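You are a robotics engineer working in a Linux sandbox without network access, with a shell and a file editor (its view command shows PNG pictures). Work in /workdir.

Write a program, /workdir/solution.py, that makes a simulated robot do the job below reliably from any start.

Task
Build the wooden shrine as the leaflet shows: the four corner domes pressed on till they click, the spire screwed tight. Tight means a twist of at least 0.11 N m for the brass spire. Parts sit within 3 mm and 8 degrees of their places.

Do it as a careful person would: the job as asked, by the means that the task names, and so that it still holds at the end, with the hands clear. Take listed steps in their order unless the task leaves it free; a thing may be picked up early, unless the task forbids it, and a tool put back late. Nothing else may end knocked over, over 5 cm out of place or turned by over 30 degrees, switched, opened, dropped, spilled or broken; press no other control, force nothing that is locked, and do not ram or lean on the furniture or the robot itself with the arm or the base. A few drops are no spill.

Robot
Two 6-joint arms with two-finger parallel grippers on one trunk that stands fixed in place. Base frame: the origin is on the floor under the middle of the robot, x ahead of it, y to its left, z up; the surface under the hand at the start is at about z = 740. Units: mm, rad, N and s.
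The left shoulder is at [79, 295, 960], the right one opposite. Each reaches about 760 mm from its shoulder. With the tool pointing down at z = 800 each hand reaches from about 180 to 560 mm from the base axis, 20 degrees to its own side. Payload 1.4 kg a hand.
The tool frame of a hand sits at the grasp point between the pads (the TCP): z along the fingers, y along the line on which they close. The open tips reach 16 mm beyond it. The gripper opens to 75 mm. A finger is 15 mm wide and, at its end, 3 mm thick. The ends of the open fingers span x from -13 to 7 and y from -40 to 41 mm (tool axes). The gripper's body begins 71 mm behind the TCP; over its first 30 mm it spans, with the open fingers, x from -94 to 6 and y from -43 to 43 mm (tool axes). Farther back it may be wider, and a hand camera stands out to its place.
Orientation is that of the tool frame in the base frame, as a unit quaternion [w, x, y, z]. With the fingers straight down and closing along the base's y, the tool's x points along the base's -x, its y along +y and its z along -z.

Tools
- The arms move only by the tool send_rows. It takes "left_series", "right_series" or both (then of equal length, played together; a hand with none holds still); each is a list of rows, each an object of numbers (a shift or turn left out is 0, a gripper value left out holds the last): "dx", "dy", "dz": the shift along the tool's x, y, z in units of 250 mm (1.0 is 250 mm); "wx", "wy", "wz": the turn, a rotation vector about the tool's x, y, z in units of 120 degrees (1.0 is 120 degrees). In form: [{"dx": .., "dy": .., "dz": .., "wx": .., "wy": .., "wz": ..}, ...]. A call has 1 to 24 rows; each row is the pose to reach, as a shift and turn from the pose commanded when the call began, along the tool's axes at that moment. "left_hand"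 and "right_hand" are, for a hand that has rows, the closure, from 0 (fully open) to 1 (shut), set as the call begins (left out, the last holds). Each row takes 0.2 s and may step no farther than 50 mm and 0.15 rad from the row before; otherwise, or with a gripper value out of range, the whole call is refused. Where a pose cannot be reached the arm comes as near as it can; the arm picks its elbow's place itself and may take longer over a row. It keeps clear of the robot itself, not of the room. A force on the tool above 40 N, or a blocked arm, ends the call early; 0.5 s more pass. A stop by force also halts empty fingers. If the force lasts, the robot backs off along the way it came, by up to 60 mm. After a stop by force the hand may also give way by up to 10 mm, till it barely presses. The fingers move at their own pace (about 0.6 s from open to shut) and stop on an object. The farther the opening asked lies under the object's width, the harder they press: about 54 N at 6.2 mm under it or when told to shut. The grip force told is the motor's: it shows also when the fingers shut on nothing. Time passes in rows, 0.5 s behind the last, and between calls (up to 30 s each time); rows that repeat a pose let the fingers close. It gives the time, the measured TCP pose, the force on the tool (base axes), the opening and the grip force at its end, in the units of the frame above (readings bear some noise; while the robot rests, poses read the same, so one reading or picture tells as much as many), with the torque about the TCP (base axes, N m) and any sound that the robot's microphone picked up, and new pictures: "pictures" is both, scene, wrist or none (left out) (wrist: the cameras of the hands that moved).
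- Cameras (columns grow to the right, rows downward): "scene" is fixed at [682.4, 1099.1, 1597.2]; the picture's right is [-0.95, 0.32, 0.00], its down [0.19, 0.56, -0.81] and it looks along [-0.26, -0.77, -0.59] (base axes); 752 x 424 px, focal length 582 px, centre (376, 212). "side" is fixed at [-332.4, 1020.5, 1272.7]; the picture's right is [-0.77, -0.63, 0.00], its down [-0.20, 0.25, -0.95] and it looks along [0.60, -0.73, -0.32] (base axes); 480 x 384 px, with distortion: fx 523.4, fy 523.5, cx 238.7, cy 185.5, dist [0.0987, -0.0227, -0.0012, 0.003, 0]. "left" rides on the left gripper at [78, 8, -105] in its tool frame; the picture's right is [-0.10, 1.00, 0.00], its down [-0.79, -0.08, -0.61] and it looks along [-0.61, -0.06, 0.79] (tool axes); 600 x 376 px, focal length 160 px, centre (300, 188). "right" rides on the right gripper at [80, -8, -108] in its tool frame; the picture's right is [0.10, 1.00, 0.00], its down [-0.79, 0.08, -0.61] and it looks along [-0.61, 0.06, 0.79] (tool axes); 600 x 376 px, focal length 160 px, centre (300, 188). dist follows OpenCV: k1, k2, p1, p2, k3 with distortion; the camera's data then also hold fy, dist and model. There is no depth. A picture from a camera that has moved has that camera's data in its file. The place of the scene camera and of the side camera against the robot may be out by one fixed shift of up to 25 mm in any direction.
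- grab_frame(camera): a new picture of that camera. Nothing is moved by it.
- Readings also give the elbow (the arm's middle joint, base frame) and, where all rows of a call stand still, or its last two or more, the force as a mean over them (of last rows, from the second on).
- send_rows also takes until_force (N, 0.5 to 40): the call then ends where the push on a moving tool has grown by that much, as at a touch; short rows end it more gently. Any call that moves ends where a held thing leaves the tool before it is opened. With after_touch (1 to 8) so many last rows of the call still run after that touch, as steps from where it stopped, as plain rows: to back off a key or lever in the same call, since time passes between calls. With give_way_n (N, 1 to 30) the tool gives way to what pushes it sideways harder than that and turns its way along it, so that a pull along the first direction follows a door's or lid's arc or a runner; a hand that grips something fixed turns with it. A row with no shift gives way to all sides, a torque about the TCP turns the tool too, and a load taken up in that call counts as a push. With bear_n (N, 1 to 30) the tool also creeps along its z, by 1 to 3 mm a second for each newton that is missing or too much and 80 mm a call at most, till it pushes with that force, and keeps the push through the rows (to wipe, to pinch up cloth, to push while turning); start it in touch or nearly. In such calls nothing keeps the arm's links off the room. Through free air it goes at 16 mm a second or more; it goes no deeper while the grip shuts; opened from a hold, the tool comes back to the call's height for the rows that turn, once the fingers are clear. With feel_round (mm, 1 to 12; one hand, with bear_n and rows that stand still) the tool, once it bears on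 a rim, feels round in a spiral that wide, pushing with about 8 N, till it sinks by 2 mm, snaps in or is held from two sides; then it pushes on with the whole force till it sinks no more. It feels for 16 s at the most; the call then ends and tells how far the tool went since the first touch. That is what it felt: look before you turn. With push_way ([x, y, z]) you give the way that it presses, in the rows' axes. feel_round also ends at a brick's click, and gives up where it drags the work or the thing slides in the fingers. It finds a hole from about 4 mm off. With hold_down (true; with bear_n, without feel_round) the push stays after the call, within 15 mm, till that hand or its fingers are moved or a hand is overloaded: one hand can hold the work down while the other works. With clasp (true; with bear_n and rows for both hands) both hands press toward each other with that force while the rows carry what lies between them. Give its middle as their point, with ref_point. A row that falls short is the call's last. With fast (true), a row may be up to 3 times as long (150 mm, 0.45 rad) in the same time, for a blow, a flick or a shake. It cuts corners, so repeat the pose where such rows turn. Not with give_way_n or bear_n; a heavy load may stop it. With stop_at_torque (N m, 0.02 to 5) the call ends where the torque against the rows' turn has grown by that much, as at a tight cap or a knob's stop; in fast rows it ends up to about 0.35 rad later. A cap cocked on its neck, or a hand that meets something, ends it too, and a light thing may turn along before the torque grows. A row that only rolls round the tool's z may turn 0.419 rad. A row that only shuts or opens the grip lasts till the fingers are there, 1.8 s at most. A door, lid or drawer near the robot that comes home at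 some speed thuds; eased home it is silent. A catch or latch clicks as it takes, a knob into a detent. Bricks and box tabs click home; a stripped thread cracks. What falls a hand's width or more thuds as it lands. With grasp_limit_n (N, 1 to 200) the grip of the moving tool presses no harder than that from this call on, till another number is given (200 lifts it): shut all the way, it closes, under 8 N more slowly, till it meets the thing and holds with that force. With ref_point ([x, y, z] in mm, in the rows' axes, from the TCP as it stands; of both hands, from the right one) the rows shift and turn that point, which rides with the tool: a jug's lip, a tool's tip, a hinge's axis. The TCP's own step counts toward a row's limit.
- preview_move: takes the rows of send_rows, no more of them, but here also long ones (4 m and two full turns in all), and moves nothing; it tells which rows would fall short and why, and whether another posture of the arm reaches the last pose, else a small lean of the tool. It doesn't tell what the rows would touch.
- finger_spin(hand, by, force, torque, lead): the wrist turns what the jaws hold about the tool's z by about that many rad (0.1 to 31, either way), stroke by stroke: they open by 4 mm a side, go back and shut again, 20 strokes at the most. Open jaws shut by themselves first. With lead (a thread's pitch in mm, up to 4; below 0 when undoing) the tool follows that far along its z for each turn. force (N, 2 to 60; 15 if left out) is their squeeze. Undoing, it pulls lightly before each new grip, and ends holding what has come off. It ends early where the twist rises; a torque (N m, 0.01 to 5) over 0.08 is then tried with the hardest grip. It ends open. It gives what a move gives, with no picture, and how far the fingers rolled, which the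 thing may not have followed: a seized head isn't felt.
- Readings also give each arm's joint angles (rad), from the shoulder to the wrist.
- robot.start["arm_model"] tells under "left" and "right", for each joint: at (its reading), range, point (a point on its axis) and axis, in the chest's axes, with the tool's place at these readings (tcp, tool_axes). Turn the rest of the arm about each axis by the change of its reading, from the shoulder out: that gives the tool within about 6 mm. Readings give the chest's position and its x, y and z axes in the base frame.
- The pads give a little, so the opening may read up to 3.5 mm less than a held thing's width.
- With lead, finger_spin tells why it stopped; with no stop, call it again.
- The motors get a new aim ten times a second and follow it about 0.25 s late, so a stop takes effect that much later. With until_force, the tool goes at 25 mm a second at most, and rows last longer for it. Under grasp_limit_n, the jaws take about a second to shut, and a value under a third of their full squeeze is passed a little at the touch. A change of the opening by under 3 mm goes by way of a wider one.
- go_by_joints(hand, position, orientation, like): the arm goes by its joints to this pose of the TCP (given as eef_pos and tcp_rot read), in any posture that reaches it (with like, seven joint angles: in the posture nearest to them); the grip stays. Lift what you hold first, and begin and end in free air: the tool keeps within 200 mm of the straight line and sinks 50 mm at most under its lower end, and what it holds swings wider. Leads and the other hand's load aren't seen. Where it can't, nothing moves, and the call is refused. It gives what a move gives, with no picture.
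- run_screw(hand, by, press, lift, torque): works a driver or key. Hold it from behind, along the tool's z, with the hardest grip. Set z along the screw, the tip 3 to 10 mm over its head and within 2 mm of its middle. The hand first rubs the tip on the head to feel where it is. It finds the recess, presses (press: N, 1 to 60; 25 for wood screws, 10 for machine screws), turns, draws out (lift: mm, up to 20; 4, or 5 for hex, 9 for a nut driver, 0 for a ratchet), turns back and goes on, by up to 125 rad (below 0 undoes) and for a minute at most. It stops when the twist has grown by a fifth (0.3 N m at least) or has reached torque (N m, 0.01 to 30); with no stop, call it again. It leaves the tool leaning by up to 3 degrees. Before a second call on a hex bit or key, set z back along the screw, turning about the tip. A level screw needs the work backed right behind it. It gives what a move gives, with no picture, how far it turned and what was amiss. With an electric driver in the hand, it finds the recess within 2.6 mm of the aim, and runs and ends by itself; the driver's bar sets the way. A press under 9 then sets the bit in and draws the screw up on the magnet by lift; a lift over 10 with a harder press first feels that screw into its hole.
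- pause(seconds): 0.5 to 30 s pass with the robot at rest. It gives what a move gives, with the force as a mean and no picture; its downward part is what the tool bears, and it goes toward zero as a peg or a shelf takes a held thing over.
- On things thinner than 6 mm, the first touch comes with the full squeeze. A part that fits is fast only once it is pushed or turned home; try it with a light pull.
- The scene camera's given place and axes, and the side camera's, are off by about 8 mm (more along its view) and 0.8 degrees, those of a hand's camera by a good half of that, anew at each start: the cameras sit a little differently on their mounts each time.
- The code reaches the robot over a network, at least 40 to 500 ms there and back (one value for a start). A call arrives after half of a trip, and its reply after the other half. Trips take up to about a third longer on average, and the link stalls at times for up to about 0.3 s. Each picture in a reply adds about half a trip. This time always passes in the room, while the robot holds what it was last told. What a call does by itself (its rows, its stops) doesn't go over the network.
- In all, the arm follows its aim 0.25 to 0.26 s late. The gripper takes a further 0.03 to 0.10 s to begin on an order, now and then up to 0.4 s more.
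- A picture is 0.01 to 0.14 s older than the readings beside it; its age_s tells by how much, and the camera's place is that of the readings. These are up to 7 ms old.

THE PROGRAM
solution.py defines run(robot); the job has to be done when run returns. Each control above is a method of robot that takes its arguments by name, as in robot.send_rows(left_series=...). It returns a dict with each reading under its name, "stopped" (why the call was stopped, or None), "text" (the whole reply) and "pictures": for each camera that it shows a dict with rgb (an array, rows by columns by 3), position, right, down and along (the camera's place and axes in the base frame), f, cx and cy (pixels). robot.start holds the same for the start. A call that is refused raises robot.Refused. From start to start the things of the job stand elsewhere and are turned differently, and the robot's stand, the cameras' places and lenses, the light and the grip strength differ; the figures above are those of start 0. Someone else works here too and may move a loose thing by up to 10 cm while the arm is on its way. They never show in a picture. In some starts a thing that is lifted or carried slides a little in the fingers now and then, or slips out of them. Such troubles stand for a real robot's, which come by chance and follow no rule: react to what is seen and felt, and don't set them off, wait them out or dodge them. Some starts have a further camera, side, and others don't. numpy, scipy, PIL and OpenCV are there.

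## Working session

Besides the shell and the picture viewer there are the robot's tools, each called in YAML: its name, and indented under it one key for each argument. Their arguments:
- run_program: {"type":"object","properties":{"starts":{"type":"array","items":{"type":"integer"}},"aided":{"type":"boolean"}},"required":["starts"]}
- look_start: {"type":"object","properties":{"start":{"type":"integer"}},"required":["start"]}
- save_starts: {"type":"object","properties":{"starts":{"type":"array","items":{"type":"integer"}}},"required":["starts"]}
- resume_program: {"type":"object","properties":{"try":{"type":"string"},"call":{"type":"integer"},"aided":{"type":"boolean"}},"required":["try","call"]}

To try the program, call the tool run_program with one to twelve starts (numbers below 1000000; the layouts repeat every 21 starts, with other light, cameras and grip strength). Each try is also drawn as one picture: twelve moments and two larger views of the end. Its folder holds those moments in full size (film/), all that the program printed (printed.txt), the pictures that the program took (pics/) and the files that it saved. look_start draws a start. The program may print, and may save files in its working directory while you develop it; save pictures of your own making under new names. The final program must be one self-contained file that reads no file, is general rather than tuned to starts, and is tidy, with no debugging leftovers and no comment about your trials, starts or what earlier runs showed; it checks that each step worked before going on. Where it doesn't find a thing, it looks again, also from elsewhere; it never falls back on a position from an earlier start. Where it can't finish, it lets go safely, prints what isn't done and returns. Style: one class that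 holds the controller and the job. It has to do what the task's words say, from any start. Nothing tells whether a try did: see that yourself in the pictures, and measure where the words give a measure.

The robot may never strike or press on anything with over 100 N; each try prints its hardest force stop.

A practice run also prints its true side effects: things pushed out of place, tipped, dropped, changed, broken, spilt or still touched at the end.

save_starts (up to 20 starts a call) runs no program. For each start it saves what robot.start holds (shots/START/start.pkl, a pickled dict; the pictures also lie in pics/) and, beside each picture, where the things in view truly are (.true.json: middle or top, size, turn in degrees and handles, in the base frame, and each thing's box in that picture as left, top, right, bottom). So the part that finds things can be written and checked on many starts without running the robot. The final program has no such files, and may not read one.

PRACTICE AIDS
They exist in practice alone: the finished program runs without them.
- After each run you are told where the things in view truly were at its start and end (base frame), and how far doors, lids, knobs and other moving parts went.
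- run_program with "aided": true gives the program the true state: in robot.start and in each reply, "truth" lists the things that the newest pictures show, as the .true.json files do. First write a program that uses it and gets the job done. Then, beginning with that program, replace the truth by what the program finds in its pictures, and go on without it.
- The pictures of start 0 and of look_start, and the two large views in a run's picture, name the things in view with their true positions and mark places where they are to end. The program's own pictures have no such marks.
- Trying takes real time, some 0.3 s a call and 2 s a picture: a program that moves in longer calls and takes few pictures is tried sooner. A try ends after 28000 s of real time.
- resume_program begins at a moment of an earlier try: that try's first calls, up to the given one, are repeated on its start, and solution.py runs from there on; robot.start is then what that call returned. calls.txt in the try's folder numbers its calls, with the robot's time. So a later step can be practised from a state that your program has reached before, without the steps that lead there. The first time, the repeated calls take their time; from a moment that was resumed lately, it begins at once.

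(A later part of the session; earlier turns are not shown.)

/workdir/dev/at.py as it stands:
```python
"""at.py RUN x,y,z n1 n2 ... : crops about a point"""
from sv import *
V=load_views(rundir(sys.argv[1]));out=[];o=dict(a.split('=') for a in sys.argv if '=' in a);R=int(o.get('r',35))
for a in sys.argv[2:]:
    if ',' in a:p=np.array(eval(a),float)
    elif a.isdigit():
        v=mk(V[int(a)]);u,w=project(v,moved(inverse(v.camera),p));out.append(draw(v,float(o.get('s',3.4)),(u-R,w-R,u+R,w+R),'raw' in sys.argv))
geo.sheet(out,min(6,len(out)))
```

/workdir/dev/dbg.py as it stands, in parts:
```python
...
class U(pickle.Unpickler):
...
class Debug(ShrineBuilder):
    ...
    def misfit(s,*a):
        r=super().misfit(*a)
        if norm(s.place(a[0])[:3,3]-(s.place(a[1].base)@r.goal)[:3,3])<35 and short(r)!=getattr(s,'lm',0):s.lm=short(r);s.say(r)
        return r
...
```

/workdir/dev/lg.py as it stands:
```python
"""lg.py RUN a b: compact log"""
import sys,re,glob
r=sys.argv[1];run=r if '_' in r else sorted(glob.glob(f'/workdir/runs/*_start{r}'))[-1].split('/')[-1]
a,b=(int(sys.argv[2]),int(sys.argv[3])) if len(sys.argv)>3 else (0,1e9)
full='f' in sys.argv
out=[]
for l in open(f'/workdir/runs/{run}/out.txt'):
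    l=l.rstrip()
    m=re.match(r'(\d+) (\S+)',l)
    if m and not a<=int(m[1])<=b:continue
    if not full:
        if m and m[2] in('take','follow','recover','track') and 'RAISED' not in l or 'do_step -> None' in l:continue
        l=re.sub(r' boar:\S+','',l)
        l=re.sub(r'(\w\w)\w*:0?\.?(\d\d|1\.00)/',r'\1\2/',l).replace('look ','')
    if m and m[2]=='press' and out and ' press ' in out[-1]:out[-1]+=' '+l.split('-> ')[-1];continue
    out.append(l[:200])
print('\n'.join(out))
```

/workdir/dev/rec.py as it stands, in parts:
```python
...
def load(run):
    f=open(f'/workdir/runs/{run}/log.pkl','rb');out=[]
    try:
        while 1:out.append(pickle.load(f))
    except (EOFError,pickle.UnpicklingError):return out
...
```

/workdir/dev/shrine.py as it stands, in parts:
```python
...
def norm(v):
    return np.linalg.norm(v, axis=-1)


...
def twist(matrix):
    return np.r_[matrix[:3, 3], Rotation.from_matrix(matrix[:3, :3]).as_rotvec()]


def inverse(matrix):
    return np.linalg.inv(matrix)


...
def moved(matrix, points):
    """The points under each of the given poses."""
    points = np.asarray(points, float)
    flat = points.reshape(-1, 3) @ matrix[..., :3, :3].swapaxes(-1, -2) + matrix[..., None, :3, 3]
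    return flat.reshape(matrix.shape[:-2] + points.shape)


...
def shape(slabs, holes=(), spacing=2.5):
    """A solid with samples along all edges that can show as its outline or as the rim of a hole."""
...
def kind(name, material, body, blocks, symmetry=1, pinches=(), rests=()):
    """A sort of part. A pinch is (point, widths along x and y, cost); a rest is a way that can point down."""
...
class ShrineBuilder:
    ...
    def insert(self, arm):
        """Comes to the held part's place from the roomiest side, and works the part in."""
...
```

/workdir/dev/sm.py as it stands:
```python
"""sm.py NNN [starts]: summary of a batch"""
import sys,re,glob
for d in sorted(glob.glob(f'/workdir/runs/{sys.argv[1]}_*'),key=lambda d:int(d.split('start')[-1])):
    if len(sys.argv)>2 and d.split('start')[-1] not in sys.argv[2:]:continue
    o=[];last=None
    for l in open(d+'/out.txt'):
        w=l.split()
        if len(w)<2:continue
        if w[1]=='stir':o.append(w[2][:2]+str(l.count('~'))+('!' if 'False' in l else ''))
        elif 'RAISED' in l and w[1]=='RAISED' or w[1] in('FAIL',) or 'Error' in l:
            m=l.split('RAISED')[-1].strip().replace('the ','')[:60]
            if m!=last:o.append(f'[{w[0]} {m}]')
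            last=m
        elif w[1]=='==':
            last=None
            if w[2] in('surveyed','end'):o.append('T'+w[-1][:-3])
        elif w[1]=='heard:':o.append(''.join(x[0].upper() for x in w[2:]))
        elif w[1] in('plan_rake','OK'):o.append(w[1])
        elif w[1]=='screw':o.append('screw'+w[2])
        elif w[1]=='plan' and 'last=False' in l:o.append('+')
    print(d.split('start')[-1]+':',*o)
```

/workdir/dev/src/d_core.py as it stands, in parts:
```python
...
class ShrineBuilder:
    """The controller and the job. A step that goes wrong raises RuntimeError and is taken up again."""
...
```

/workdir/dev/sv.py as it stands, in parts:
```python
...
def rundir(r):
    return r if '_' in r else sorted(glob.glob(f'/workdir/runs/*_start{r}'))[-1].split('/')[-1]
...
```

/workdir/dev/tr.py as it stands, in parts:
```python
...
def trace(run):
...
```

```bash
cd /workdir/dev; python3 lg.py 25 715 990 | cut -c1-150 | awk 'NR<18 || NR>50'; cat > mf.py <<'E'
"""mf.py NNN: estimated misfits of all steps just after each review"""
from dbg import *
import glob,re
for d in sorted(glob.glob(f'/workdir/runs/{sys.argv[1]}_*'),key=lambda d:int(d.split('start')[-1])):
    L=[l.split() for l in open(d+'/out.txt') if ' == ' in l]
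    k=0
    for a,b in zip(L,L[1:]):
        if a[2]=='review' and k<2:
            k+=1
            s=ShrineBuilder.__new__(ShrineBuilder);vars(s).update(U(open(f'{d}/cp{b[0]}.pkl','rb')).load())
            o=[]
            for st in s.steps:
                if st.part is not None and st.part.local is not None and st.part.parent is st.base:
                    m=s.misfit(st.part,st);sh=moved(st.part.local,st.kind.shape.middle)-moved(m.goal,st.kind.shape.middle)
                    if norm(sh)>1.2 or not st.done:o.append(f'{st.kind.name[:6]}{sh}{"" if st.done else "!"}')
                elif st.part is not None:o.append(st.kind.name+' LOST')
            print(d.split('start')[-1],b[0],*o)
E
python3 mf.py 028
```

```text
717 above 0.2 True
718 l pl00/0.0/0.0 ro70/0.2/0.0 sm61/0.6/1.0
719 r pl00/0.0/0.0 ro83/0.4/0.1 sm63/0.2/0.4
719 above 0.3 True
719 == step 18 spire cpu 174 clock 1062.80
719 plan spire18 -> <left w26 c7.1 last=True [ 0.  0. 75.] y-15 t0.0 lean40>
722 l sp77/0.9/0.1
724 l sp76/1.6/0.2
728 l sp75/0.8/1.6
731 r pl00/0.0/0.0 ro83/1.2/0.2 sp85/0.1/1.0
733 l pl00/0.0/0.0 ro77/0.5/0.2 sp67/0.2/0.3
737 r pl00/0.0/0.0 ro90/0.2/0.1 sp84/0.2/0.5
738 l pl00/0.0/0.0 ro73/0.5/0.2 sp63/0.2/0.2
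740 stir spire True -0.6,0.0,11.6 -0.3,0.8,5.5 -1.8,-1.1,-0.5
741 r pl00/0.0/0.0 ro88/0.2/0.0 sp69/0.4/1.2
742 l pl78/1.0/0.1 ro76/0.5/0.2 sp69/0.5/0.4
742 above -0.6 True
961 above 1.1 True
965 l pl68/0.3/0.1 ro85/0.1/0.2 cr53/0.9/1.4
966 r pl42/0.3/0.1 ro64/0.7/0.2 cr78/0.1/0.6
966 above -0.2 True
966 == review cpu 185 clock 1387.40
969 l pl62/1.0/0.3 ro76/0.5/0.1 se77/0.6/0.1 ba64/0.2/0.1 ra00/0.0/0.0 ra77/0.3/0.1 la64/0.6/0.1 la67/0.4/0.1 pi50/0.2/0.1 pi00/0.0/0.0 pi47/0.3/0.1 p
972 r pl68/0.6/0.1 ro75/0.3/0.1 se54/0.4/0.1 ba84/0.1/0.1 ra78/2.3/0.4 ra75/0.3/0.2 la71/0.2/0.2 la77/0.3/0.1 pi70/0.3/0.1 pi68/0.4/0.2 pi73/0.3/0.2 p
972 above 1.8 True
972 above -0.2 True
972 above -2.4 True
972 above -0.4 True
972 above 0.2 True
972 above 0.8 True
972 above -0.3 True
972 above -0.4 True
972 above 0.2 True
972 above 0.4 True
972 above 0.0 True
972 above 0.2 True
972 above 0.1 True
972 above -0.1 True
972 above -0.2 True
972 above -3.2 False
972 above 0.4 True
972 == reseat 14 dome cpu 187 clock 1401.40
972 plan dome13 -> <right w23 c6.5 last=True [-47. -58.  12.] y-30 t0.0 lean30>
974 r pl53/1.0/0.1 ro66/0.6/0.2 do75/0.3/0.0
976 r pl59/0.2/0.2 ro72/0.4/0.1 do66/0.4/0.1
980 above 0.3 True
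981 heard: snap
984 above 0.2 True
985 r pl55/1.0/0.1 ro70/0.4/0.2 do75/0.1/0.5
985 == step 18 spire cpu 188 clock 1416.50
985 above -3.2 False
985 plan spire18 -> <right w26 c6.7 last=True [ 0.  0. 75.] y-15 t0.0 lean40>
987 r pl00/0.0/0.0 ro63/1.1/0.1 sp61/0.1/0.1
989 r pl00/0.0/0.0 ro69/0.8/0.1 sp70/0.2/0.1
25 432 back s[-5.2  0.3 -1.2]!
25 451
32 563 pillar LOST
35 457
35 958 seat[0.4 0.3 1.4] spire[ 0.5  0.2 -3.4]!
42 406 back s[ 4.8  0.1 -0.4]!
42 429
44 437 back s[-4.8 -0.1 -0.3]!
44 457 back s[-2.1 -0.5 -0.8]
49 424 back s[-4.4  0.1 -0.5]!
49 445
50 408
51 392
51 926 spire[-0.4 -0.  -3.2]!
55 410
55 995 seat[0.5 0.3 1.3] large tier LOST spire[ 0.  -0.  -3.2]!
58 398
58 971 seat[ 0.7 -0.1  1.4] dome LOST spire[ 0.1  0.4 -3.1]!
59 406 back s[ 1.2 -0.2  0.6]
59 926 back s[ 1.5 -0.3  0.5] spire[ 0.2  0.  -2.8]!
60 403 back s[4.4 0.4 0.2]!
```

```bash
cd /workdir/dev; python3 sm.py 028 | cut -c1-520; for s in 25 35 42 44 49 51 55 58 59; do echo $s $(grep -n -E "heard: .*pop| screw |stir spire" ../runs/028_start$s/out.txt | cut -d: -f2- | awk '{print $1,$2,($2=="screw"?$3:"")}' | head -8| tr '\n' ';'); done
```

```text
25: T243 T243 se0 ba1 ra1 ra1 + + la1 la0 pi1 pi1 pi0 pi0 ro0 S do0 do0 S S do0 S do0 + la0 mi0 sm0 sp0 P screw19.37 cr0 S [1013 spire cannot be lined up.] P sp1 PP [1044 spire has not stayed in its place.] [1145 spire is nowhere to be seen.] [1312 1312 FAIL out of time] T1969
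32: T263 T295 se1 ba5 ra1 ra2 la0 la0 pi1 pi0 [357 stopped in row 7 (right hand): held thing left tool; command] [358 pillar is not in fingers.] [410 pillar is out of reach.] [462 pillar is out of reach.] + pi0 [563 pillar is out of reach.] + [683 pillar is not where it was.] [694 694 FAIL out of time] T1427
35: T233 + T299 se1 ba0 ra2 ra0 la1 + la1 pi1 pi1 pi0 pi1 ro0 S do0 S do0 S do0 do0 S + la0 mi0 sm0 sp1 P PPP screw19.55 cr3 S S S S P [1033 spire cannot be lined up.] P [1201 spire cannot be lined up.] [1243 spire cannot be lined up.] [1285 spire cannot be lined up.] [1327 spire cannot be lined up.] P [1369 spire cannot be lined up.] [1411 spire cannot be lined up.] sp0 PT [1441 spire has not stayed in its place.] [1547 dome is not where it was.] [1564 fitted dome cannot be pinched.] [1567 dome is not where it was
42: T216 T216 se0 ba3 ra0 ra2 la0 la0 pi1 pi1 pi0 pi1 ro0 S do0 S do0 do0 S do0 S la0 mi0 sm1 sp1 screw19.37 cr0 [946 spire cannot be lined up.] sp0 PPPTTTT [976 spire has not stayed in its place.] T [1136 spire is nowhere to be seen.] [1197 1197 FAIL out of time] T1755
44: T314 T314 se0 ba0 ra3 ra0 la1 la0 pi2 pi1 pi1 pi1 + ro0 S do1 do0 S S do0 S do0 la1 mi0 sm0 sp0 P PPP screw19.99 cr5! cr5! cr5! cr5! [1019 crest does not go in.] cr5! cr5! cr5! cr5! cr5! cr5! cr5! cr5! cr0 [1188 1188 FAIL out of time] T1637
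49: T305 T305 se0 ba0 ra0 ra0 la1 la0 pi0 pi1 pi0 pi0 ro0 S do0 S do0 do1 S S do1 la0 mi0 sm0 + sp1 PPP P screw19.66 cr0 S S S S PPPP sp0 [1083 spire cannot be lined up.] sp0 TTTT [1136 spire has not stayed in its place.] [1174 spire is out of reach.] + [1221 spire is not where it was.] [1286 1286 FAIL out of time] T2154
50: T278 T278 se0 ba0 ra0 ra1 la0 la1 pi0 pi1 pi0 pi0 ro0 + + S do0 S do0 do5! do5! do5! P do5! [596 dome does not go in.] do5! do5! do5! do5! do5! do5! do5! do5! do0 do0 [781 781 FAIL out of time] T1117
51: T246 T246 se0 ba0 ra0 ra0 la0 la4 pi0 pi0 pi1 pi0 + ro0 S do0 S do0 S do0 + S do0 la0 mi0 sm0 + sp0 screw19.37 cr3 PPPP sp5! sp5! [994 spire cannot be lined up.] sp5! sp5! sp5! sp5! [1092 spire does not go in.] sp5! sp5! sp5! sp5! sp5! sp5! [1213 arm falls short.] [1215 no free way for arm.] [1219 no free way for arm.] [1221 no free way for arm.] [1223 no free way for arm.] [1225 no free way for arm.] [1227 no free way for arm.] [1229 no free way for arm.] [1231 no free way for arm.] [1233 no free way for arm.]
55: T233 T233 se1 ba0 ra1 ra0 la1 la1 pi0 pi1 pi3 pi4 ro0 S do0 S do0 S do0 + S do0 + la0 mi0 [678 small tier cannot be lined up.] sm0 sm0 sp0 screw19.33 cr1 [1096 large tier is nowhere to be seen.] [1160 1160 FAIL out of time] T1704
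58: T263 T263 se1 ba0 ra3 ra1 la1 la0 pi0 pi0 pi0 pi0 ro0 T [436 stopped in row 9 (left hand): held thing left tool; commande] [437 dome is not in fingers.] [453 dome is out of reach.] S do1 S do0 S do0 la0 [645 middle tier cannot be lined up.] mi0 sm0 sp0 PPP screw19.66 cr0 [971 dome is out of reach.] S S S sp5! P sp5! [1152 spire cannot be lined up.] P [1320 spire cannot be lined up.] [1362 spire cannot be lined up.] [1530 spire cannot be lined up.] [1572 spire cannot be lined up.] sp1 [1604 spire has not stayed 
59: T244 T244 se0 ba4 ra0 ra1 la0 la0 pi1 pi2 pi0 pi4 ro0 S do0 S do0 S do0 S do1 + la0 mi0 sm0 + sp0 screw19.49 cr0 PP [954 spire cannot be lined up.] P sp0 P [1005 spire has not stayed in its place.] + T [1060 spire was missed by fingers.] + [1094 no free way for arm.] + [1111 spire was missed by fingers.] [1255 1255 FAIL out of time] T1998
60: T224 T224 se0 ba5! ba0 ra0 ra0 la0 la4 pi3 pi1 [332 arm falls short.] pi0 pi2 [415 back screen was missed by fingers.] [438 back screen is out of reach.] [544 544 FAIL out of time] T916
25 740 stir ;938 heard: ;940 screw 19.37;1025 heard: ;1037 stir ;1041 heard: ;
35 733 stir ;917 heard: ;918 heard: ;920 screw 19.55;1029 heard: ;1050 heard: ;1334 heard: ;1434 stir ;
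42 696 stir ;883 screw 19.37;969 stir ;974 heard: ;
44 748 stir ;942 heard: ;943 heard: ;947 screw 19.99;
49 735 stir ;931 heard: ;932 heard: ;934 screw 19.66;1026 heard: ;1046 stir ;1128 stir ;
51 700 stir ;886 screw 19.37;936 heard: ;955 stir ;974 stir ;1016 stir ;1042 stir ;1068 stir ;
55 761 stir ;962 screw 19.33;
58 738 stir ;936 heard: ;939 screw 19.66;1108 stir ;1123 heard: ;1132 stir ;1155 heard: ;1597 stir ;
59 694 stir ;891 screw 19.49;941 heard: ;961 heard: ;996 stir ;1001 heard: ;
```

```bash
cd /workdir/dev; for s in 25 35 42 44 49 51 55 58 59; do grep -E " plan_strokes" ../runs/028_start$s/out.txt | head -1 | cut -c1-100; grep -E " screw " ../runs/028_start$s/out.txt | head -1 | awk '{s=""; for(i=3;i<=22;i++)s=s" "$i; s=s" ..."; for(i=NF-24;i<=NF;i++)s=s" "$i; print s}'; done; cat tr.py; python3 tr.py 35 912 921
```

```text
747 plan_strokes -> [right [ 1.8 -6.8 20.2] y-75 t130.0 1.57]
 19.37 | | 0 -2 3 6 10 10 10 9 9 9 3 -6 -10 | 7 10 6 ... 12 11 7 | -11 -3 | 3 3 6 9 7 5 10 10 15 | -7 -4 | 16 22 38 | -1
740 plan_strokes -> [right [ 7.9 -2.1 18.9] y-15 t120.0 2.09]
 19.55 | | 4 7 4 10 6 11 5 8 7 9 8 5 5 -9 -6 | 0 ... -7 | 6 10 2 11 6 4 4 6 0 5 18 12 | -8 -10 0 | 18 25 26 35 | -7
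703 plan_strokes -> [left [-7.9  2.1 18.9] y165 t120.0 2.09]
 19.37 | | 3 -2 11 4 4 11 2 8 3 2 7 5 9 4 -11 -4 | ... | -5 -7 | 3 2 5 6 9 8 13 11 9 13 2 10 | -5 -6 | 10 20 33 | -5
755 plan_strokes -> [right [-2.1 -3.6 22.2] y-120 t150.0 1.83]
 19.99 | | -2 2 9 5 6 5 1 0 7 6 -2 8 10 -9 -3 | 4 ... 9 6 5 14 9 7 10 4 10 | -8 -4 | 9 12 7 12 18 24 26 26 29 39 | 8
742 plan_strokes -> [right [ 1.8 -6.8 20.2] y-75 t130.0 1.83]
 19.66 | | 3 4 8 6 3 7 8 6 8 9 5 3 -4 0 | 8 7 ... 8 11 7 3 8 10 10 14 9 10 8 | -11 -8 | 13 5 12 13 19 30 27 46 | 5
707 plan_strokes -> [right [-2.8 -4.9 21.3] y-120 t140.0 2.09]
 19.37 | | 6 6 10 7 3 7 0 11 7 7 2 5 7 1 -3 | 15 ... | -8 -8 | 6 12 -2 5 5 6 13 9 5 7 8 15 | -10 -4 | 12 22 33 | -5
768 plan_strokes -> [right [ 1.5 -5.5 21.3] y-75 t140.0 1.83]
 19.33 | | 4 2 6 5 3 11 3 9 8 5 -1 7 5 -3 -10 | 4 ... -1 | 9 13 13 13 15 19 6 12 5 12 13 | -11 -8 | 5 17 11 11 16 31 | 0
745 plan_strokes -> [right [ 4.1 -7.1 18.9] y-60 t120.0 1.83]
 19.66 | | 13 -5 7 10 8 6 5 6 5 -1 8 10 4 -12 -3 -1 -4 ... 9 9 1 5 11 5 6 11 6 9 15 | -10 -6 | 4 8 11 10 9 20 18 32 | 3
701 plan_strokes -> [right [ 2.8 -4.9 21.3] y-60 t140.0 1.83]
 19.49 | | 5 8 12 9 9 -8 2 2 8 9 10 5 -10 0 | 4 8 ... | 3 10 10 16 6 10 6 9 7 11 9 | -9 -4 | 7 12 9 0 14 22 39 | 2
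"""tr.py RUN a b [name]: aims and readings per call"""
from sv import *
def rd(r,n):return pose(r[n+'_eef_pos'],Rotation.from_quat(np.roll(r[n+'_tcp_rot'],-1)).as_rotvec())
def trace(run):
    L=load(rundir(run));aim={n:rd(L[0][1],n) for n in('left','right')}
    for i,(a,r) in enumerate(L):
        if "position" in a:aim[a["hand"]]=pose(a["position"],Rotation.from_quat(np.roll(a["orientation"],-1)).as_rotvec())
        for n in aim:
            if n+'_series' in a:
                v=np.array([a[n+'_series'][-1].get(k,0) for k in ROW_KEYS])*ROW_UNITS
                aim[n]=rd(r,n) if r['stopped'] else aim[n]@pose(v[:3],v[3:])
                yield i,n,a,r,aim[n],rd(r,n)
if __name__=='__main__':
  for i,n,a,r,A,R in trace(sys.argv[1]):
    if int(sys.argv[2])<=i<=int(sys.argv[3]):
        S=inverse(pose((60,300 if n=='left' else -300,960)));qa,q=joint_angles(S@A),joint_angles(S@R)
        t=[t for t in r.get('truth') or [] if len(sys.argv)>4 and sys.argv[4] in t['name']]
        t=min(t,key=lambda t:norm(t['centre']-R[:3,3])) if t else None
        print(i,len(a[n+'_series']),R[:3,3],A[:3,3]-R[:3,3],'lag',(qa-q)/DEG,'F',np.array(r[n+'_contact_force']),f'room {joint_room(qa):.2f}' if joint_room(qa)<.1 else '',*([np.r_[t['centre'],t['tilt']]] if t else []))
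912 2 [517.8 -82.8 997.7] [ 1.6 -2.1 -0.8] lag [-0.2  0.9 -1.5  1.6 -0.1  0.6] F [-11.7  -0.2  -1.9] 
913 1 [519.3 -84.1 997.2] [ 1.3 -2.1 -1.4] lag [-0.2  0.4 -0.5  0.5 -0.3  0. ] F [-2.7  0.4 -1.6] 
914 2 [518.9 -84.3 997.2] [ 1.7 -1.9 -1.4] lag [-0.2  0.3 -0.4  0.3 -0.2  0.4] F [-1.4  1.2  0.2] 
915 2 [ 516.8  -83.2 1000.1] [ 0.9 -1.  -1.6] lag [ 0.1  0.  -0.2  0.3 -1.2 -0.1] F [ 7.7 -0.4  3. ] 
916 2 [ 513.9  -81.2 1001.9] [ 1.6 -1.7 -1.8] lag [ 0.1  0.  -0.1  0.2 -1.3 -0.5] F [ 8.9 -0.2  1.5] 
917 2 [ 513.7  -80.6 1002.6] [ 0.8 -1.4 -1.3] lag [ 0.3 -0.2  0.1  0.3 -1.9 -0.9] F [-1.4 -0.6  1.3] 
918 2 [ 510.9  -74.5 1005.6] [ 2.1 -5.8 -2.9] lag [-0.1 -0.1 -0.   0.7 -2.1 -0.9] F [8.1 1.7 2.1] 
919 2 [ 512.9  -78.3 1003.3] [ 0.1 -2.  -0.6] lag [-0.  -0.1 -0.   0.4 -0.8 -0.7] F [-1.4 -1.6  0.1] 
920 6 [ 485.8 -112.5 1030.1] [-1.2 -1.3  1.9] lag [-0.2 -0.2 -0.5  1.2  0.2  0.1] F [-1.2  1.9 -1.9] 
921 10 [ 545.1 -311.5  832.9] [ 0.1 -1.7 -2.2] lag [-0.2  0.6 -0.7  0.5  0.1  0.1] F [-4.   1.5  0.2] 
```

```bash
cd /workdir/dev; cat > tq.py <<'E'
"""tq.py START..: torque about the spire's axis in the first screwing"""
from tr import *
for s in sys.argv[1:]:
    d='/workdir/runs/'+rundir(s);L=[l.split() for l in open(d+'/out.txt')]
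    a=[int(l[0]) for l in L if l[1]=='plan_strokes'][0];b=[int(l[0]) for l in L if l[1]=='screw'][0]
    rows=[];cur=[]
    for i,n,c,r,A,R in trace(s):
        if a<i<b:
            w=twist(A@inverse(prev))[5] if i>a+1 else 0
            if -0.2<w<-0.03 and len(c[n+'_series'])<=2:
                T=np.array(r[n+'_torque']);F=np.array(r[n+'_contact_force'])
                cur.append((T[2],T[2]+np.cross(R[:3,3]-moved(R,PAD),F)[2]/1000,'pop' in r['text']))
            elif cur:rows.append(cur);cur=[]
        prev=A
    n=max(map(len,rows));M=np.array([r for r in rows[1:-2] if len(r)==n])
    print(s,'free',np.mean(rows[0],0)[:2]*100,'run',M.mean((0,1))[:2]*100,'sd',M.std((0,1))[:2]*100,'sd by phase',M.std(0,ddof=1).mean(0)[:2]*100,'end',*['%.0f%s'%(100*x[1],'P'*x[2]) for x in (rows[-2]+[(0,-9.99,0)]+rows[-1])[-12:]])
    print('    phase',M.mean(0)[:,1]*100)
E
python3 tq.py 25 35 42 44 49 51 55 58 59; cat ../runs/028_start55/printed.txt | tail -5; python3 - <<'E'
import sys;sys.path.insert(0,'/workdir/dev')
from sv import *
L=load('028_start55');print(L[960][1]['text'])
E
```

```text
25 free [7.7 9. ] run [8.6 9.8] sd [3.1 3.4] sd by phase [3.  3.3] end 2 7 9 7 5 11 9 18 -999 19 25 37P
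    phase [10.6  9.7  8.6  9.6  7.9  9.  10.1 11.3 11.8]
35 free [7.1 9.3] run [ 8.3 10.4] sd [4. 5.] sd by phase [3.7 4.5] end 5 5 6 1 8 16 16 -999 25 32 25P 40P
    phase [ 9.4 11.1  6.3 10.9  9.6  8.  10.   9.7 13.2 12.3 12.3 12.5]
42 free [5.8 8.5] run [ 7.8 10. ] sd [3. 4.] sd by phase [2.9 3.6] end 10 8 13 13 11 18 -3 15 -999 14 23 36
    phase [ 9.3  9.3  7.6  9.6  8.7  7.8  8.8 11.1 10.3 12.2 13.6 11.8]
44 free [5.  5.7] run [7.6 8.1] sd [3.  3.2] sd by phase [2.8 3. ] end 11 -999 11 13 7 12 18 25 26P 26P 30 40
    phase [ 6.8  7.2  8.1  6.4  6.7 11.2  8.   8.8  8.3  8.5  8.9]
49 free [6.1 7.7] run [7.8 9.2] sd [3.  3.6] sd by phase [2.8 3.4] end 11 10 13 -999 9 9 14 14 20 30 28P 46P
    phase [ 7.5  9.2  7.3  8.1  8.8  8.7  8.7 10.6  9.6 10.6 12.1]
51 free [6.  7.1] run [7.5 8.7] sd [2.9 3.3] sd by phase [2.7 3. ] end 6 7 15 10 7 8 9 18 -999 13 23 34
    phase [11.6  7.9  7.   7.5  6.7  6.8  8.3 10.3 10.3 10.8  8.4  8.2]
55 free [5.5 6. ] run [ 8.7 10. ] sd [3.6 4.1] sd by phase [3.5 4.1] end 7 12 7 15 18 -999 6 20 11 12 16 31
    phase [10.9 11.4  8.9 10.2 10.6  7.4  9.   9.4 11.3 11.5  9.5]
58 free [6.2 7.7] run [ 8.1 10.3] sd [3.8 5.1] sd by phase [3.6 4.6] end 6 12 20 -999 7 11 13 12 9 20 20P 34
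    phase [10.8  8.6 10.   6.5 10.4  7.7  9.3  9.6 14.  12.8 13.2]
59 free [6.  7.1] run [8.6 9.6] sd [3.4 3.8] sd by phase [3.2 3.4] end 9 7 14 12 -999 9 16 10 -1 14 22 40
    phase [11.  10.3  8.6  8.3  8.7 10.2  7.8  7.7 12.3 12.8  8. ]
out of time
18 4 214
clock: 1354.0
left_eef_pos: [299.7, 374.0, 1087.7]
left_tcp_rot: [0.173, -0.144, 0.974, 0.023]
left_contact_force: [0.3, 0.1, -0.5]
left_torque: [0.03, -0.03, -0.06]
left_opening: 3.3
left_gripper_force: 0.1
left_joint angles: [-0.304, -0.147, 0.0, 1.518, 1.419, 1.562, -0.009]
left_elbow: [42.1, 294.2, 1220.9]
right_eef_pos: [488.9, -101.9, 1007.7]
right_tcp_rot: [0.377, -0.151, 0.912, 0.061]
right_contact_force: [2.3, 0.1, 2.7]
right_torque: [-0.02, 0.09, 0.31]
right_opening: 25.2
right_gripper_force: 51.2
right_joint angles: [0.457, 0.241, 0.0, 1.599, 0.524, 1.665, 0.091]
right_elbow: [133.9, -263.0, 1215.8]
right joints allow a turn about the tool's z of: [1.92, -2.094]
chest position: [0.1, 0.0, 960.0]
chest axes: [[1.0, 0.0, 0.0], [0.0, 1.0, 0.0], [0.0, 0.0, 1.0]]
```

```bash
cd /workdir/dev; python3 lg.py 50 515 600 | cut -c1-190; cat sv.py
```

```text
516 l pl00/0.0/0.0 ro83/0.3/0.1 do88/0.5/0.2
517 r pl68/0.3/0.1 ro77/0.3/0.1 do70/0.2/0.2
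519 heard: snap
519 stir dome True 0.5,-0.2,15.6 -0.9,0.2,4.2 0.4,-0.0,-0.2
522 above 0.3 True
523 l pl00/0.0/0.0 ro84/0.2/0.1 do79/0.6/0.2
524 r pl81/0.6/0.1 ro80/0.5/0.1 do79/0.4/0.2
524 above 0.2 True
524 == step 13 dome cpu 149 clock 817.40
524 plan dome13 -> <left w23 c9.5 last=True [-47.  58.  12.] y-0 t0.0 lean80>
527 l pl00/0.0/0.0 ro00/0.0/0.0 do41/0.0/0.0
529 l pl00/0.0/0.0 ro00/0.0/0.0 do53/1.1/1.0
533 l pl00/0.0/0.0 ro00/0.0/0.0 do43/1.8/0.7
536 r pl00/0.0/0.0 ro63/1.7/0.3 do46/0.0/0.0
537 l pl00/0.0/0.0 ro71/0.5/0.1 do47/0.9/0.8
541 r pl00/0.0/0.0 ro70/0.2/0.0 do51/1.3/0.2
542 l pl00/0.0/0.0 ro68/0.2/0.1 do51/0.2/0.5
550 stir dome False 0.7,-0.6,15.3 -0.2,-2.5,11.1 ~-1.1,-2.4,9.6 ~1.5,-1.1,9.7 ~-0.8,-1.2,9.3 ~3.1,5.3,3.7 3.4,3.1,3.4 ~2.1,3.1,3.6 3.3,1.8,3.7
550 above 3.7 False
552 l pl00/0.0/0.0 ro68/0.5/0.1 do51/0.5/1.2
553 r pl00/0.0/0.0 ro64/0.4/0.1 do43/0.6/0.4
554 l pl00/0.0/0.0 ro68/0.1/0.1 do52/0.2/0.8
557 r pl00/0.0/0.0 ro68/0.2/0.1 do47/0.2/0.4
558 l pl00/0.0/0.0 ro69/0.2/0.0 do53/0.2/0.7
564 stir dome False 0.4,0.1,16.4 0.8,-1.7,11.6 ~-1.6,-1.8,11.0 ~1.3,-1.7,10.6 ~-0.7,-0.3,10.9 ~0.9,-0.4,10.4 ~-2.3,0.6,11.2
564 above 11.2 False
566 l pl00/0.0/0.0 ro72/0.2/0.1 do61/0.7/0.6
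567 r pl00/0.0/0.0 ro68/0.2/0.0 do47/0.8/1.4
568 l pl00/0.0/0.0 ro73/0.1/0.1 do60/0.4/0.4
571 r pl00/0.0/0.0 ro68/0.1/0.0 do65/1.9/5.0
572 l pl00/0.0/0.0 ro70/0.2/0.0 do62/2.9/4.8
574 r pl00/0.0/0.0 ro70/0.1/0.0 do52/0.0/0.0
575 l pl00/0.0/0.0 ro63/0.2/0.1 do61/0.4/1.1
581 stir dome False 0.3,-0.8,14.4 1.6,-1.5,13.5 ~-1.7,-2.1,12.7 ~1.6,-1.8,12.9 ~-1.1,-0.7,12.8 ~1.6,-0.3,12.7 ~-2.4,-0.7,12.7
581 above 12.7 False
583 l pl00/0.0/0.0 ro67/0.2/0.0 do66/1.2/1.4
584 r pl00/0.0/0.0 ro69/0.1/0.1 do38/0.0/0.0
585 l pl00/0.0/0.0 ro70/0.1/0.0 do65/0.4/0.6
587 r pl00/0.0/0.0 ro72/0.1/0.1 do44/0.0/0.0
588 l pl00/0.0/0.0 ro66/0.2/0.0 do62/0.3/0.9
594 heard: pop
594 stir dome False -0.1,2.5,14.9 1.9,-0.6,14.3 ~0.6,-1.1,13.8 ~0.4,-0.3,13.5 ~-0.0,-1.1,13.3 ~0.9,1.6,13.5 ~-0.7,-1.8,12.1
594 above 12.1 False
596 l pl00/0.0/0.0 ro62/0.7/0.1 do61/0.4/0.8
596 RAISED the dome does not go in.
"""sv.py RUN n1 n2 ... [s=scale] [c=l,t,r,b] [k=cols] [raw] [on=INDEX r=px]; a-b gives a range"""
from dbg import *
import geo,glob
def rundir(r):
    return r if '_' in r else sorted(glob.glob(f'/workdir/runs/*_start{r}'))[-1].split('/')[-1]
def load_views(run):
    f=open(f'/workdir/runs/{run}/views.pkl','rb');L=load(run);V={}
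    try:
        while 1:d=U(f).load();d['pic']=L[d['i']][1]['pictures'][d['arm']];V[d['n']]=d
    except (EOFError,KeyError,IndexError):return V
def mk(d):
    p=d['pic'];return Record(rgb=cv2.imdecode(p['rgb'],1),focal=p['f'],centre=np.array([p['cx'],p['cy']])-.5,camera=d['camera'],bodies={**d['bodies'],-1:(d['hand'],d['tool']),**({-2:d['hand2']} if 'hand2' in d else {})},n=d['n'])
def draw(v,sc=1.2,crop=(0,0,600,280),raw=False):
    l,t,r,b=crop;M=np.array([[sc,0,(.5-l)*sc-.5],[0,sc,(.5-t)*sc-.5]])
    im=cv2.warpAffine((255*(v.rgb/255.)**.75).astype('uint8')[...,::-1],M,(int((r-l)*sc),int((b-t)*sc)),flags=cv2.INTER_CUBIC)
    for i,(body,pl) in v.bodies.items():
        if i>=0 and not raw:
            for u,w in outline(v,body,pl,i).pixel@M[:,:2]+M[:,2]:cv2.circle(im,(int(u*16),int(w*16)),4,(0,255,0),-1,cv2.LINE_AA if sc>2.5 else cv2.LINE_8,4)
    cv2.putText(im,str(v.n),(3,13),0,.45,(255,0,0),1);return im
def rebuild(run,cp=None,lo=0):
    run=rundir(run);R=Replay(run);b=Debug(R,sys.stdout,False)
    cp=cp or min(int(f.split('cp')[-1][:-4]) for f in glob.glob(f'/workdir/runs/{run}/cp*.pkl'))
    b.restore(run,cp);b.base=0
    for i,(a,r) in enumerate(R.log[:cp+1]):
        if i>lo and r['pictures']:
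            R.n=i-1;arm=b.arms['right' in r['pictures']];arm.angles=TUCKED;b.views.append(b.snap(arm))
    return b
if __name__=='__main__':
    V=load_views(rundir(sys.argv[1]));o=dict(a.split('=') for a in sys.argv if '=' in a);ns=[]
    for a in sys.argv[2:]:
        if a[0].isdigit():lo,hi=(a.split('-')*2)[:2];ns+=[n for n in V if int(lo)<=n<=int(hi)]
    out=[];sc=float(o.get('s',1.2))
    for n in ns:
        v=mk(V[n]);c=eval(o.get('c','0,0,600,280'))
        if 'on' in o:
            i=120+6*(3+int(o['on']));R=int(o.get('r',50))
            if i in v.bodies:body,pl=v.bodies[i];u,w=project(v,moved(inverse(v.camera)@pl,body.middle))
            else:u,w=300,130
            c=(u-R,w-R,u+R,w+R)
        out.append(draw(v,sc,c,'raw' in sys.argv))
    geo.sheet(out,int(o.get('k',max(1,min(len(out),1450//out[0].shape[1])))))
```

```bash
cd /workdir/dev; grep -n "dome" ../runs/028_start50/out.txt | grep -E "identify|register" | head -24 | cut -c1-160; python3 sv.py 50 527 529 533 536 537 541 on=13 r=45 s=2.6 k=6; cp ../v/a.png ../v/b.png; python3 sv.py 50 527 529 533 536 537 541 on=13 r=45 s=2.6 k=6 raw; python3 -c "
import cv2,numpy as np
cv2.imwrite('/workdir/v/a.png',np.vstack([cv2.imread('/workdir/v/b.png'),cv2.imread('/workdir/v/a.png')]))"
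```

```text
85:71 identify [v69 v61 v71 v49] dome [333.6 138.3 749. ] -> <0.46 578 [328.2 144.2 768. ] y126 t123.8>
93:71 identify [v59 v71 v69 v51] dome [408.6 233.3 749. ] -> <0.75 470 [410.1 232.4 748.2] y-4 t0.2>
98:71 register dome14 [410.1 232.4 748.2] y-4 t0.2 -> None
102:76 identify [v76 v74 v40] dome [ 368.6 -341.7  749. ] -> <0.39 374 [ 368.3 -341.8  750.9] y-1 t0.3>
110:80 identify [v80 v78 v36 v47] dome [ 528.6 -511.7  749. ] -> <0.44 356 [ 516.3 -509.5  764.6] y131 t124.2>
118:85 identify [v83 v85 v49 v42] dome [268.6 -11.7 740. ] -> <0.66 430 [266.6 -15.5 760. ] y-147 t144.3>
123:85 register dome13 [266.6 -15.5 760. ] y-147 t144.3 -> None
126:90 identify [v83 v85 v90 v87] dome [248.6 -86.7 740. ] -> <0.74 449 [257.3 -91.7 758.2] y-6 t124.5>
131:90 register dome12 [257.3 -91.7 758.2] y-6 t124.5 -> None
132:90 identify [v83 v85 v90 v87] dome [243.6 -51.7 740. ] -> <0.79 616 [238.3 -55.7 741.3] y3 t0.3>
137:90 register dome11 [238.3 -55.7 741.3] y3 t0.3 -> None
379:454 register dome12 [294.  352.3 758. ] y-136 t103.0 -> None
387:473 register dome13 [321.3 267.7 758. ] y-179 t103.0 -> None
521:730 register dome13 [308.8 259.6 758. ] y-179 t103.0 -> None
```

View /workdir/v/a.png

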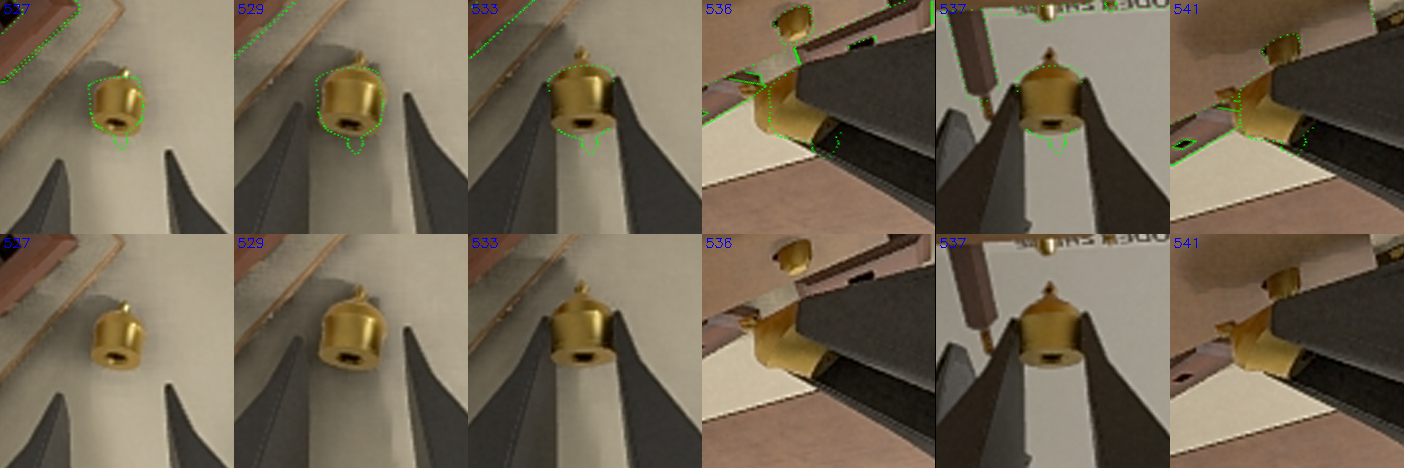

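```bash
cd /workdir/dev; python3 lg.py 50 454 474 | cut -c1-120; python3 at.py 50 266,-12,750 83 85 87 90 458 460 raw r=30 s=3.8; cat src/c_vision.py
```

```text
454 register dome12 [294.  352.3 758. ] y-136 t103.0 -> None
455 l do76/3.4/3.9
455 plan dome13 -> <right w23 c22.6 last=False [322.1 266.3 753.9] y-179 t103.0 lean47>
458 r pl75/0.3/0.2 ro57/1.4/1.4 do76/0.8/0.8
460 r pl82/1.2/0.1 ro02/0.0/0.0 do70/0.7/1.0
464 r pl82/0.6/0.0 ro29/0.0/0.0 do70/0.9/3.2
466 r pl00/0.0/0.0 ro00/0.0/0.0 do82/0.7/0.8
473 register dome13 [321.3 267.7 758. ] y-179 t103.0 -> None
474 r pl00/0.0/0.0 ro00/0.0/0.0 do64/17.3/0.5
474 plan dome11 -> <right w23 c6.7 last=True [47. 58. 12.] y-75 t0.0 lean30>


# Pictures. A view holds a picture, its colour maps, the camera's pose and the bodies known to be in it.

def picture_pose(picture):
    axes = np.transpose([picture[key] for key in ('right', 'down', 'along')])
    return pose(picture['position'], Rotation.from_matrix(axes).as_rotvec())


def project(view, spots):
    return spots[..., :2] / np.maximum(spots[..., 2:], 1) * view.focal + view.centre


def sight_lines(view, pixels):
    return unit(np.c_[(pixels - view.centre) / view.focal, np.ones(len(pixels))]) @ view.camera[:3, :3].T


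def sample(image, pixels, mode=cv2.INTER_LINEAR):
    return cv2.remap(image, pixels.astype(np.float32), None, mode).astype(np.float32)


def colour_maps(rgb, ground):
    """How much each pixel looks like each material, given the colour of the bare table."""
    logs = np.log(cv2.GaussianBlur(rgb * (ground.mean() / ground).astype(np.float32), (0, 0), 0.7) + 5)
    red, yellow = logs[..., 0] - logs[..., 1], logs[..., 1] - logs[..., 2]
    hue = np.degrees(np.arctan2(yellow, red))
    coloured = np.maximum(ramp(red, 0.06, 0.18), ramp(yellow, 0.18, 0.4))
    cushion = ramp(red, 0.6, 0.9) * ramp(hue, 15, 5)
    maps = {DARK: coloured * ramp(hue, 56, 40) * (1 - cushion), LIGHT: coloured * ramp(hue, 26, 40) * ramp(hue, 74, 64),
            BRASS: coloured * ramp(hue, 58, 68), RED: cushion, PAPER: ramp(yellow, -0.03, -0.12) * (1 - coloured)}
    return {material: (255 * share).astype(np.uint8) for material, share in maps.items()}


def sharpness(rgb):
    """By how much the picture's strongest edges are steeper than they are after a set blur."""
    grey = rgb.mean(2, dtype=np.float32)
    fine, coarse = (cv2.dilate(np.hypot(*np.gradient(cv2.GaussianBlur(grey, (0, 0), blur))), None) for blur in (0.3, 2))
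    return np.median((fine / (coarse + 1e-3))[coarse >= np.percentile(coarse[::3, ::3], 98)])


def outline(view, body, place, skip=None):
    """The edge samples of a body that show in a view, with their outward normals in the picture."""
    edges, relative = body.edges, inverse(view.camera) @ place
    spots = moved(relative, edges.point)
    pixels, sight = project(view, spots), unit(spots) @ relative[:3, :3]
    first, second = (sight * edges.first).sum(1), (sight * edges.second).sum(1)
    crease = (edges.material == LIGHT) & (first < 0) & (second < 0)
    keep = np.where(edges.material == HOLE, first < -0.2, (first * second < 0) | crease) & (spots[:, 2] > 20)
    keep &= (np.abs(pixels - view.centre) < view.centre - 5).all(1)
    spots, pixels, material, crease = spots[keep], pixels[keep], edges.material[keep], crease[keep]
    hole, depth = material == HOLE, norm(spots)
    normals = np.cross(sight[keep], edges.run[keep])
    normals *= np.sign((normals * (edges.second[keep] + edges.first[keep] * ~hole[:, None])).sum(1))[:, None]
    normals = unit((normals @ relative[:3, :3].T)[:, :2])
    lengths = norm(project(view, spots + edges.run[keep] @ relative[:3, :3].T) - pixels)
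    rays = sight_lines(view, np.concatenate([pixels + normals * offset for offset in (0.1, 1.5, -1.5)]))
    own = cast([(body, place)], view.camera[:3, 3], rays)
    other = cast([pair for index, pair in view.bodies.items() if index != skip], view.camera[:3, 3], rays)
    behind = np.where(own[0] < other[0], own[1], other[1]).reshape(3, -1)[1]
    own, other = own[0].reshape(3, -1) - depth, other[0].reshape(3, -1) - depth
    keep = np.where(hole | crease, own[0] > -2, (own[0] > 1) & (own[1] > 0)) & (other.min(0) > -6) & (other[0] > -1)
    alike, mirrors = (behind == material) | crease, (material == BRASS) & np.isin(behind, (DARK, LIGHT, RED))
    weight = np.minimum(lengths, 3) * np.where(alike, 0.3, 1)
    return record(spot=spots[keep], pixel=pixels[keep], normal=normals[keep], material=material[keep], relative=relative,
                  alike=alike[keep], mirrors=mirrors[keep], weight=weight[keep], crease=crease[keep])


def likeness(view, edges, pixels):
    """For a row of pixels per edge sample, how much they look like that sample's material."""
    result = np.zeros(pixels.shape[:2], np.float32)
    for material in set(edges.material) - {HOLE}:
        result[edges.material == material] = sample(view.maps[material], pixels[edges.material == material]) / 255
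    return result


def edge_hits(view, edges, reach):
    """Offsets and strengths of the brightness steps that lie across each edge sample."""
    offsets = np.arange(-np.ceil(reach) - 2.5, np.ceil(reach) + 2.6, 0.5)
    pixels = edges.pixel[:, None] + offsets[:, None] * edges.normal[:, None]
    along, image = edges.normal[:, None, ::-1] * [0.7, -0.7], view.rgb.astype(np.float32)
    profile = sum(sample(image, pixels + side * along, cv2.INTER_CUBIC) for side in (-1, 0, 1)) / 3
    steps, hole = profile[:, 2:] - profile[:, :-2], (edges.material == HOLE)[:, None]
    steps = np.where(hole, np.maximum(steps.sum(2), 0) / 1.7, norm(steps))
    before, peak, after = steps[:, 3:-5], steps[:, 4:-4], steps[:, 5:-3]
    colour = likeness(view, edges, pixels)
    inside, outside = np.maximum(colour[:, :-10], colour[:, 2:-8]), colour[:, 9:-1]
    fitting = np.where(hole, 1, np.where(edges.alike[:, None], inside, ramp(inside - outside * 0.75, 0, 0.5)))
    fitting = np.maximum(fitting, 0.7 * edges.mirrors[:, None])
    plain = (profile[:, 5:-5].mean(2) * 0.05 + 1.2) * view.sharpness
    strength = np.tanh(peak / plain) ** 2 * fitting * (peak >= before) * (peak > after)
    shift = 0.25 * (before - after) / np.minimum(before - 2 * peak + after, -1e-6)
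    return offsets[5:-5] + np.clip(shift, -0.25, 0.25), strength


def fit(views, body, start, spread, skip=None):
    """Moves a body from its expected pose, within a covariance, till its outline meets the pictures' edges.

    The score is the share of the outline that is met, the size its length in pixels; a wider search needs a
    higher score. A seventh unknown takes up the little by which all edges show too far out or in.
    """
    prior = np.eye(7) / 0.25 ** 2
    prior[:6, :6] = inverse(spread)
    state, reach = np.zeros(7), None
    while True:
        place = start @ pose(state[:3], state[3:6])
        seen = [(view, outline(view, body, place, skip)) for view in views]
        seen = [(view, edges) for view, edges in seen if len(edges.weight) > 3]
        if not seen:
            return record(place=start, score=0, size=0, surprise=0)
        rows = []
        for view, edges in seen:
            push = np.c_[edges.normal, -(edges.normal * edges.spot[:, :2]).sum(1) / edges.spot[:, 2]]
            push = push * view.focal / edges.spot[:, 2:] @ edges.relative[:3, :3]
            rows.append(np.c_[push, np.cross(moved(inverse(edges.relative), edges.spot), push), np.ones(len(push))])
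        rows, length = np.concatenate(rows), np.concatenate([edges.weight for _, edges in seen])
        if reach is None:
            reach = searched = np.clip(2.5 * np.sqrt((rows[:, :6] @ spread * rows[:, :6]).sum(1).max()), 2.5, 20)
        offsets, strength = map(np.concatenate, zip(*[edge_hits(view, edges, reach) for view, edges in seen]))
        step, each = np.r_[np.zeros(6), state[6]], np.arange(len(rows))
        state[6] = 0
        for blur in np.geomspace(reach * 0.8, max(reach * 0.2, 0.8), 6):
            match = strength / (1 + ((offsets - (rows @ step)[:, None]) / blur) ** 2) ** 2
            best = match.argmax(1)
            weighted = rows.T * match[each, best] * length / blur ** 2 * 2
            information = weighted @ rows
            step = np.linalg.solve(information + prior, weighted @ offsets[each, best] - prior @ state)
        state += step
        if reach <= 2.5:
            break
        reach = max(reach / 2.2, 2.5)
    length = length * np.concatenate([1 - 0.9 * edges.crease for _, edges in seen])
    met = (strength * np.exp(-(offsets - (rows @ step)[:, None]) ** 2)).max(1)
    information = information[:6, :6] - np.outer(information[6, :6], information[6, :6]) / (information + prior)[6, 6]
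    return record(place=start @ pose(state[:3], state[3:6]), change=state[:6], information=information,
                  score=met @ length / length.sum(), size=length.sum(), surprise=state @ prior @ state,
                  needed=0.4 + 0.25 * ramp(searched, 3, 15))


def sweep(views, body, place, reach, skip=None):
    """Slides a body over a grid and gives the pose at which its outline best parts its colour from the rest."""
    line = np.linspace(-reach, reach, 21)
    shifts = np.array(list(product(line, line, [0])))
    total, size = np.zeros(len(shifts)), 20
    for view in views:
        edges = outline(view, body, place, skip)
        if len(edges.weight):
            pixels = project(view, edges.spot[:, None] + shifts @ view.camera[:3, :3])
            across = (edges.normal * (1 + 0.06 * reach * view.focal / edges.spot[:, 2:]))[:, None]
            weight = edges.weight * (edges.material != HOLE)
            total += weight @ (likeness(view, edges, pixels - across) - likeness(view, edges, pixels + across))
            size += weight.sum()
    return total.max() / size, pose(shifts[total.argmax()]) @ place


def spread_about(frame, shift, spin):
    """The covariance of a pose that is unsure by so many mm and degrees along the axes of a frame."""
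    carry = adjoint(frame) * np.r_[np.broadcast_to(shift, 3), np.broadcast_to(spin, 3) * DEG]
    return carry @ carry.T


def level_spread(body, place, shift, spin):
    """The same about the body's middle, with the room's axes."""
    return spread_about(inverse(place) @ pose(moved(place, body.middle)), shift, spin)


def open_sight(view, height, skip=None):
    """A mask of the pixels through which a level plane is seen past all known bodies."""
    mask = np.full(view.rgb.shape[:2], 255, np.uint8)
    for index, (body, place) in view.bodies.items():
        relative = inverse(view.camera) @ place
        for hull in body.hulls if index != skip else ():
            spots = moved(relative, hull)
            if spots[:, 2].max() > 20 and moved(place, hull)[:, 2].max() > height:
                ring = cv2.convexHull(np.clip(project(view, spots), -2e4, 2e4).round().astype(np.int32))
                cv2.fillConvexPoly(mask, ring, 0)
    return cv2.erode(mask, np.ones((5, 5), np.uint8))


def stains(views, materials, height, size, area, skip=None):
    """Places on a level plane where most views show a patch of these materials that no known body explains."""
    cell = size / 5
    grid = np.stack(np.meshgrid(*[np.arange(low, high, cell) for low, high in area.T], [height], indexing='ij'), -1)
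    colour, weight = 0, 1e-3
    for view in views:
        spots = moved(inverse(view.camera), grid[:, :, 0])
        pixels = project(view, spots)
        share = sample(open_sight(view, height - 12, skip), pixels) / 255 * ramp(norm(spots), 650, 200)
        colour = colour + share * np.max([sample(view.maps[m], pixels) for m in materials], 0) / 255
        weight = weight + share
    colour = colour / (weight + 0.1)
    response = cv2.GaussianBlur(colour, (0, 0), 1.5) - cv2.GaussianBlur(colour, (0, 0), 6)
    peaks = (response == cv2.dilate(response, np.ones((7, 7), np.uint8))) & (response > 0.12)
    peaks = np.argwhere(peaks[1:-1, 1:-1]) + 1
    return [grid[i, j, 0] for i, j in sorted(peaks, key=lambda peak: -response[tuple(peak)])]
```

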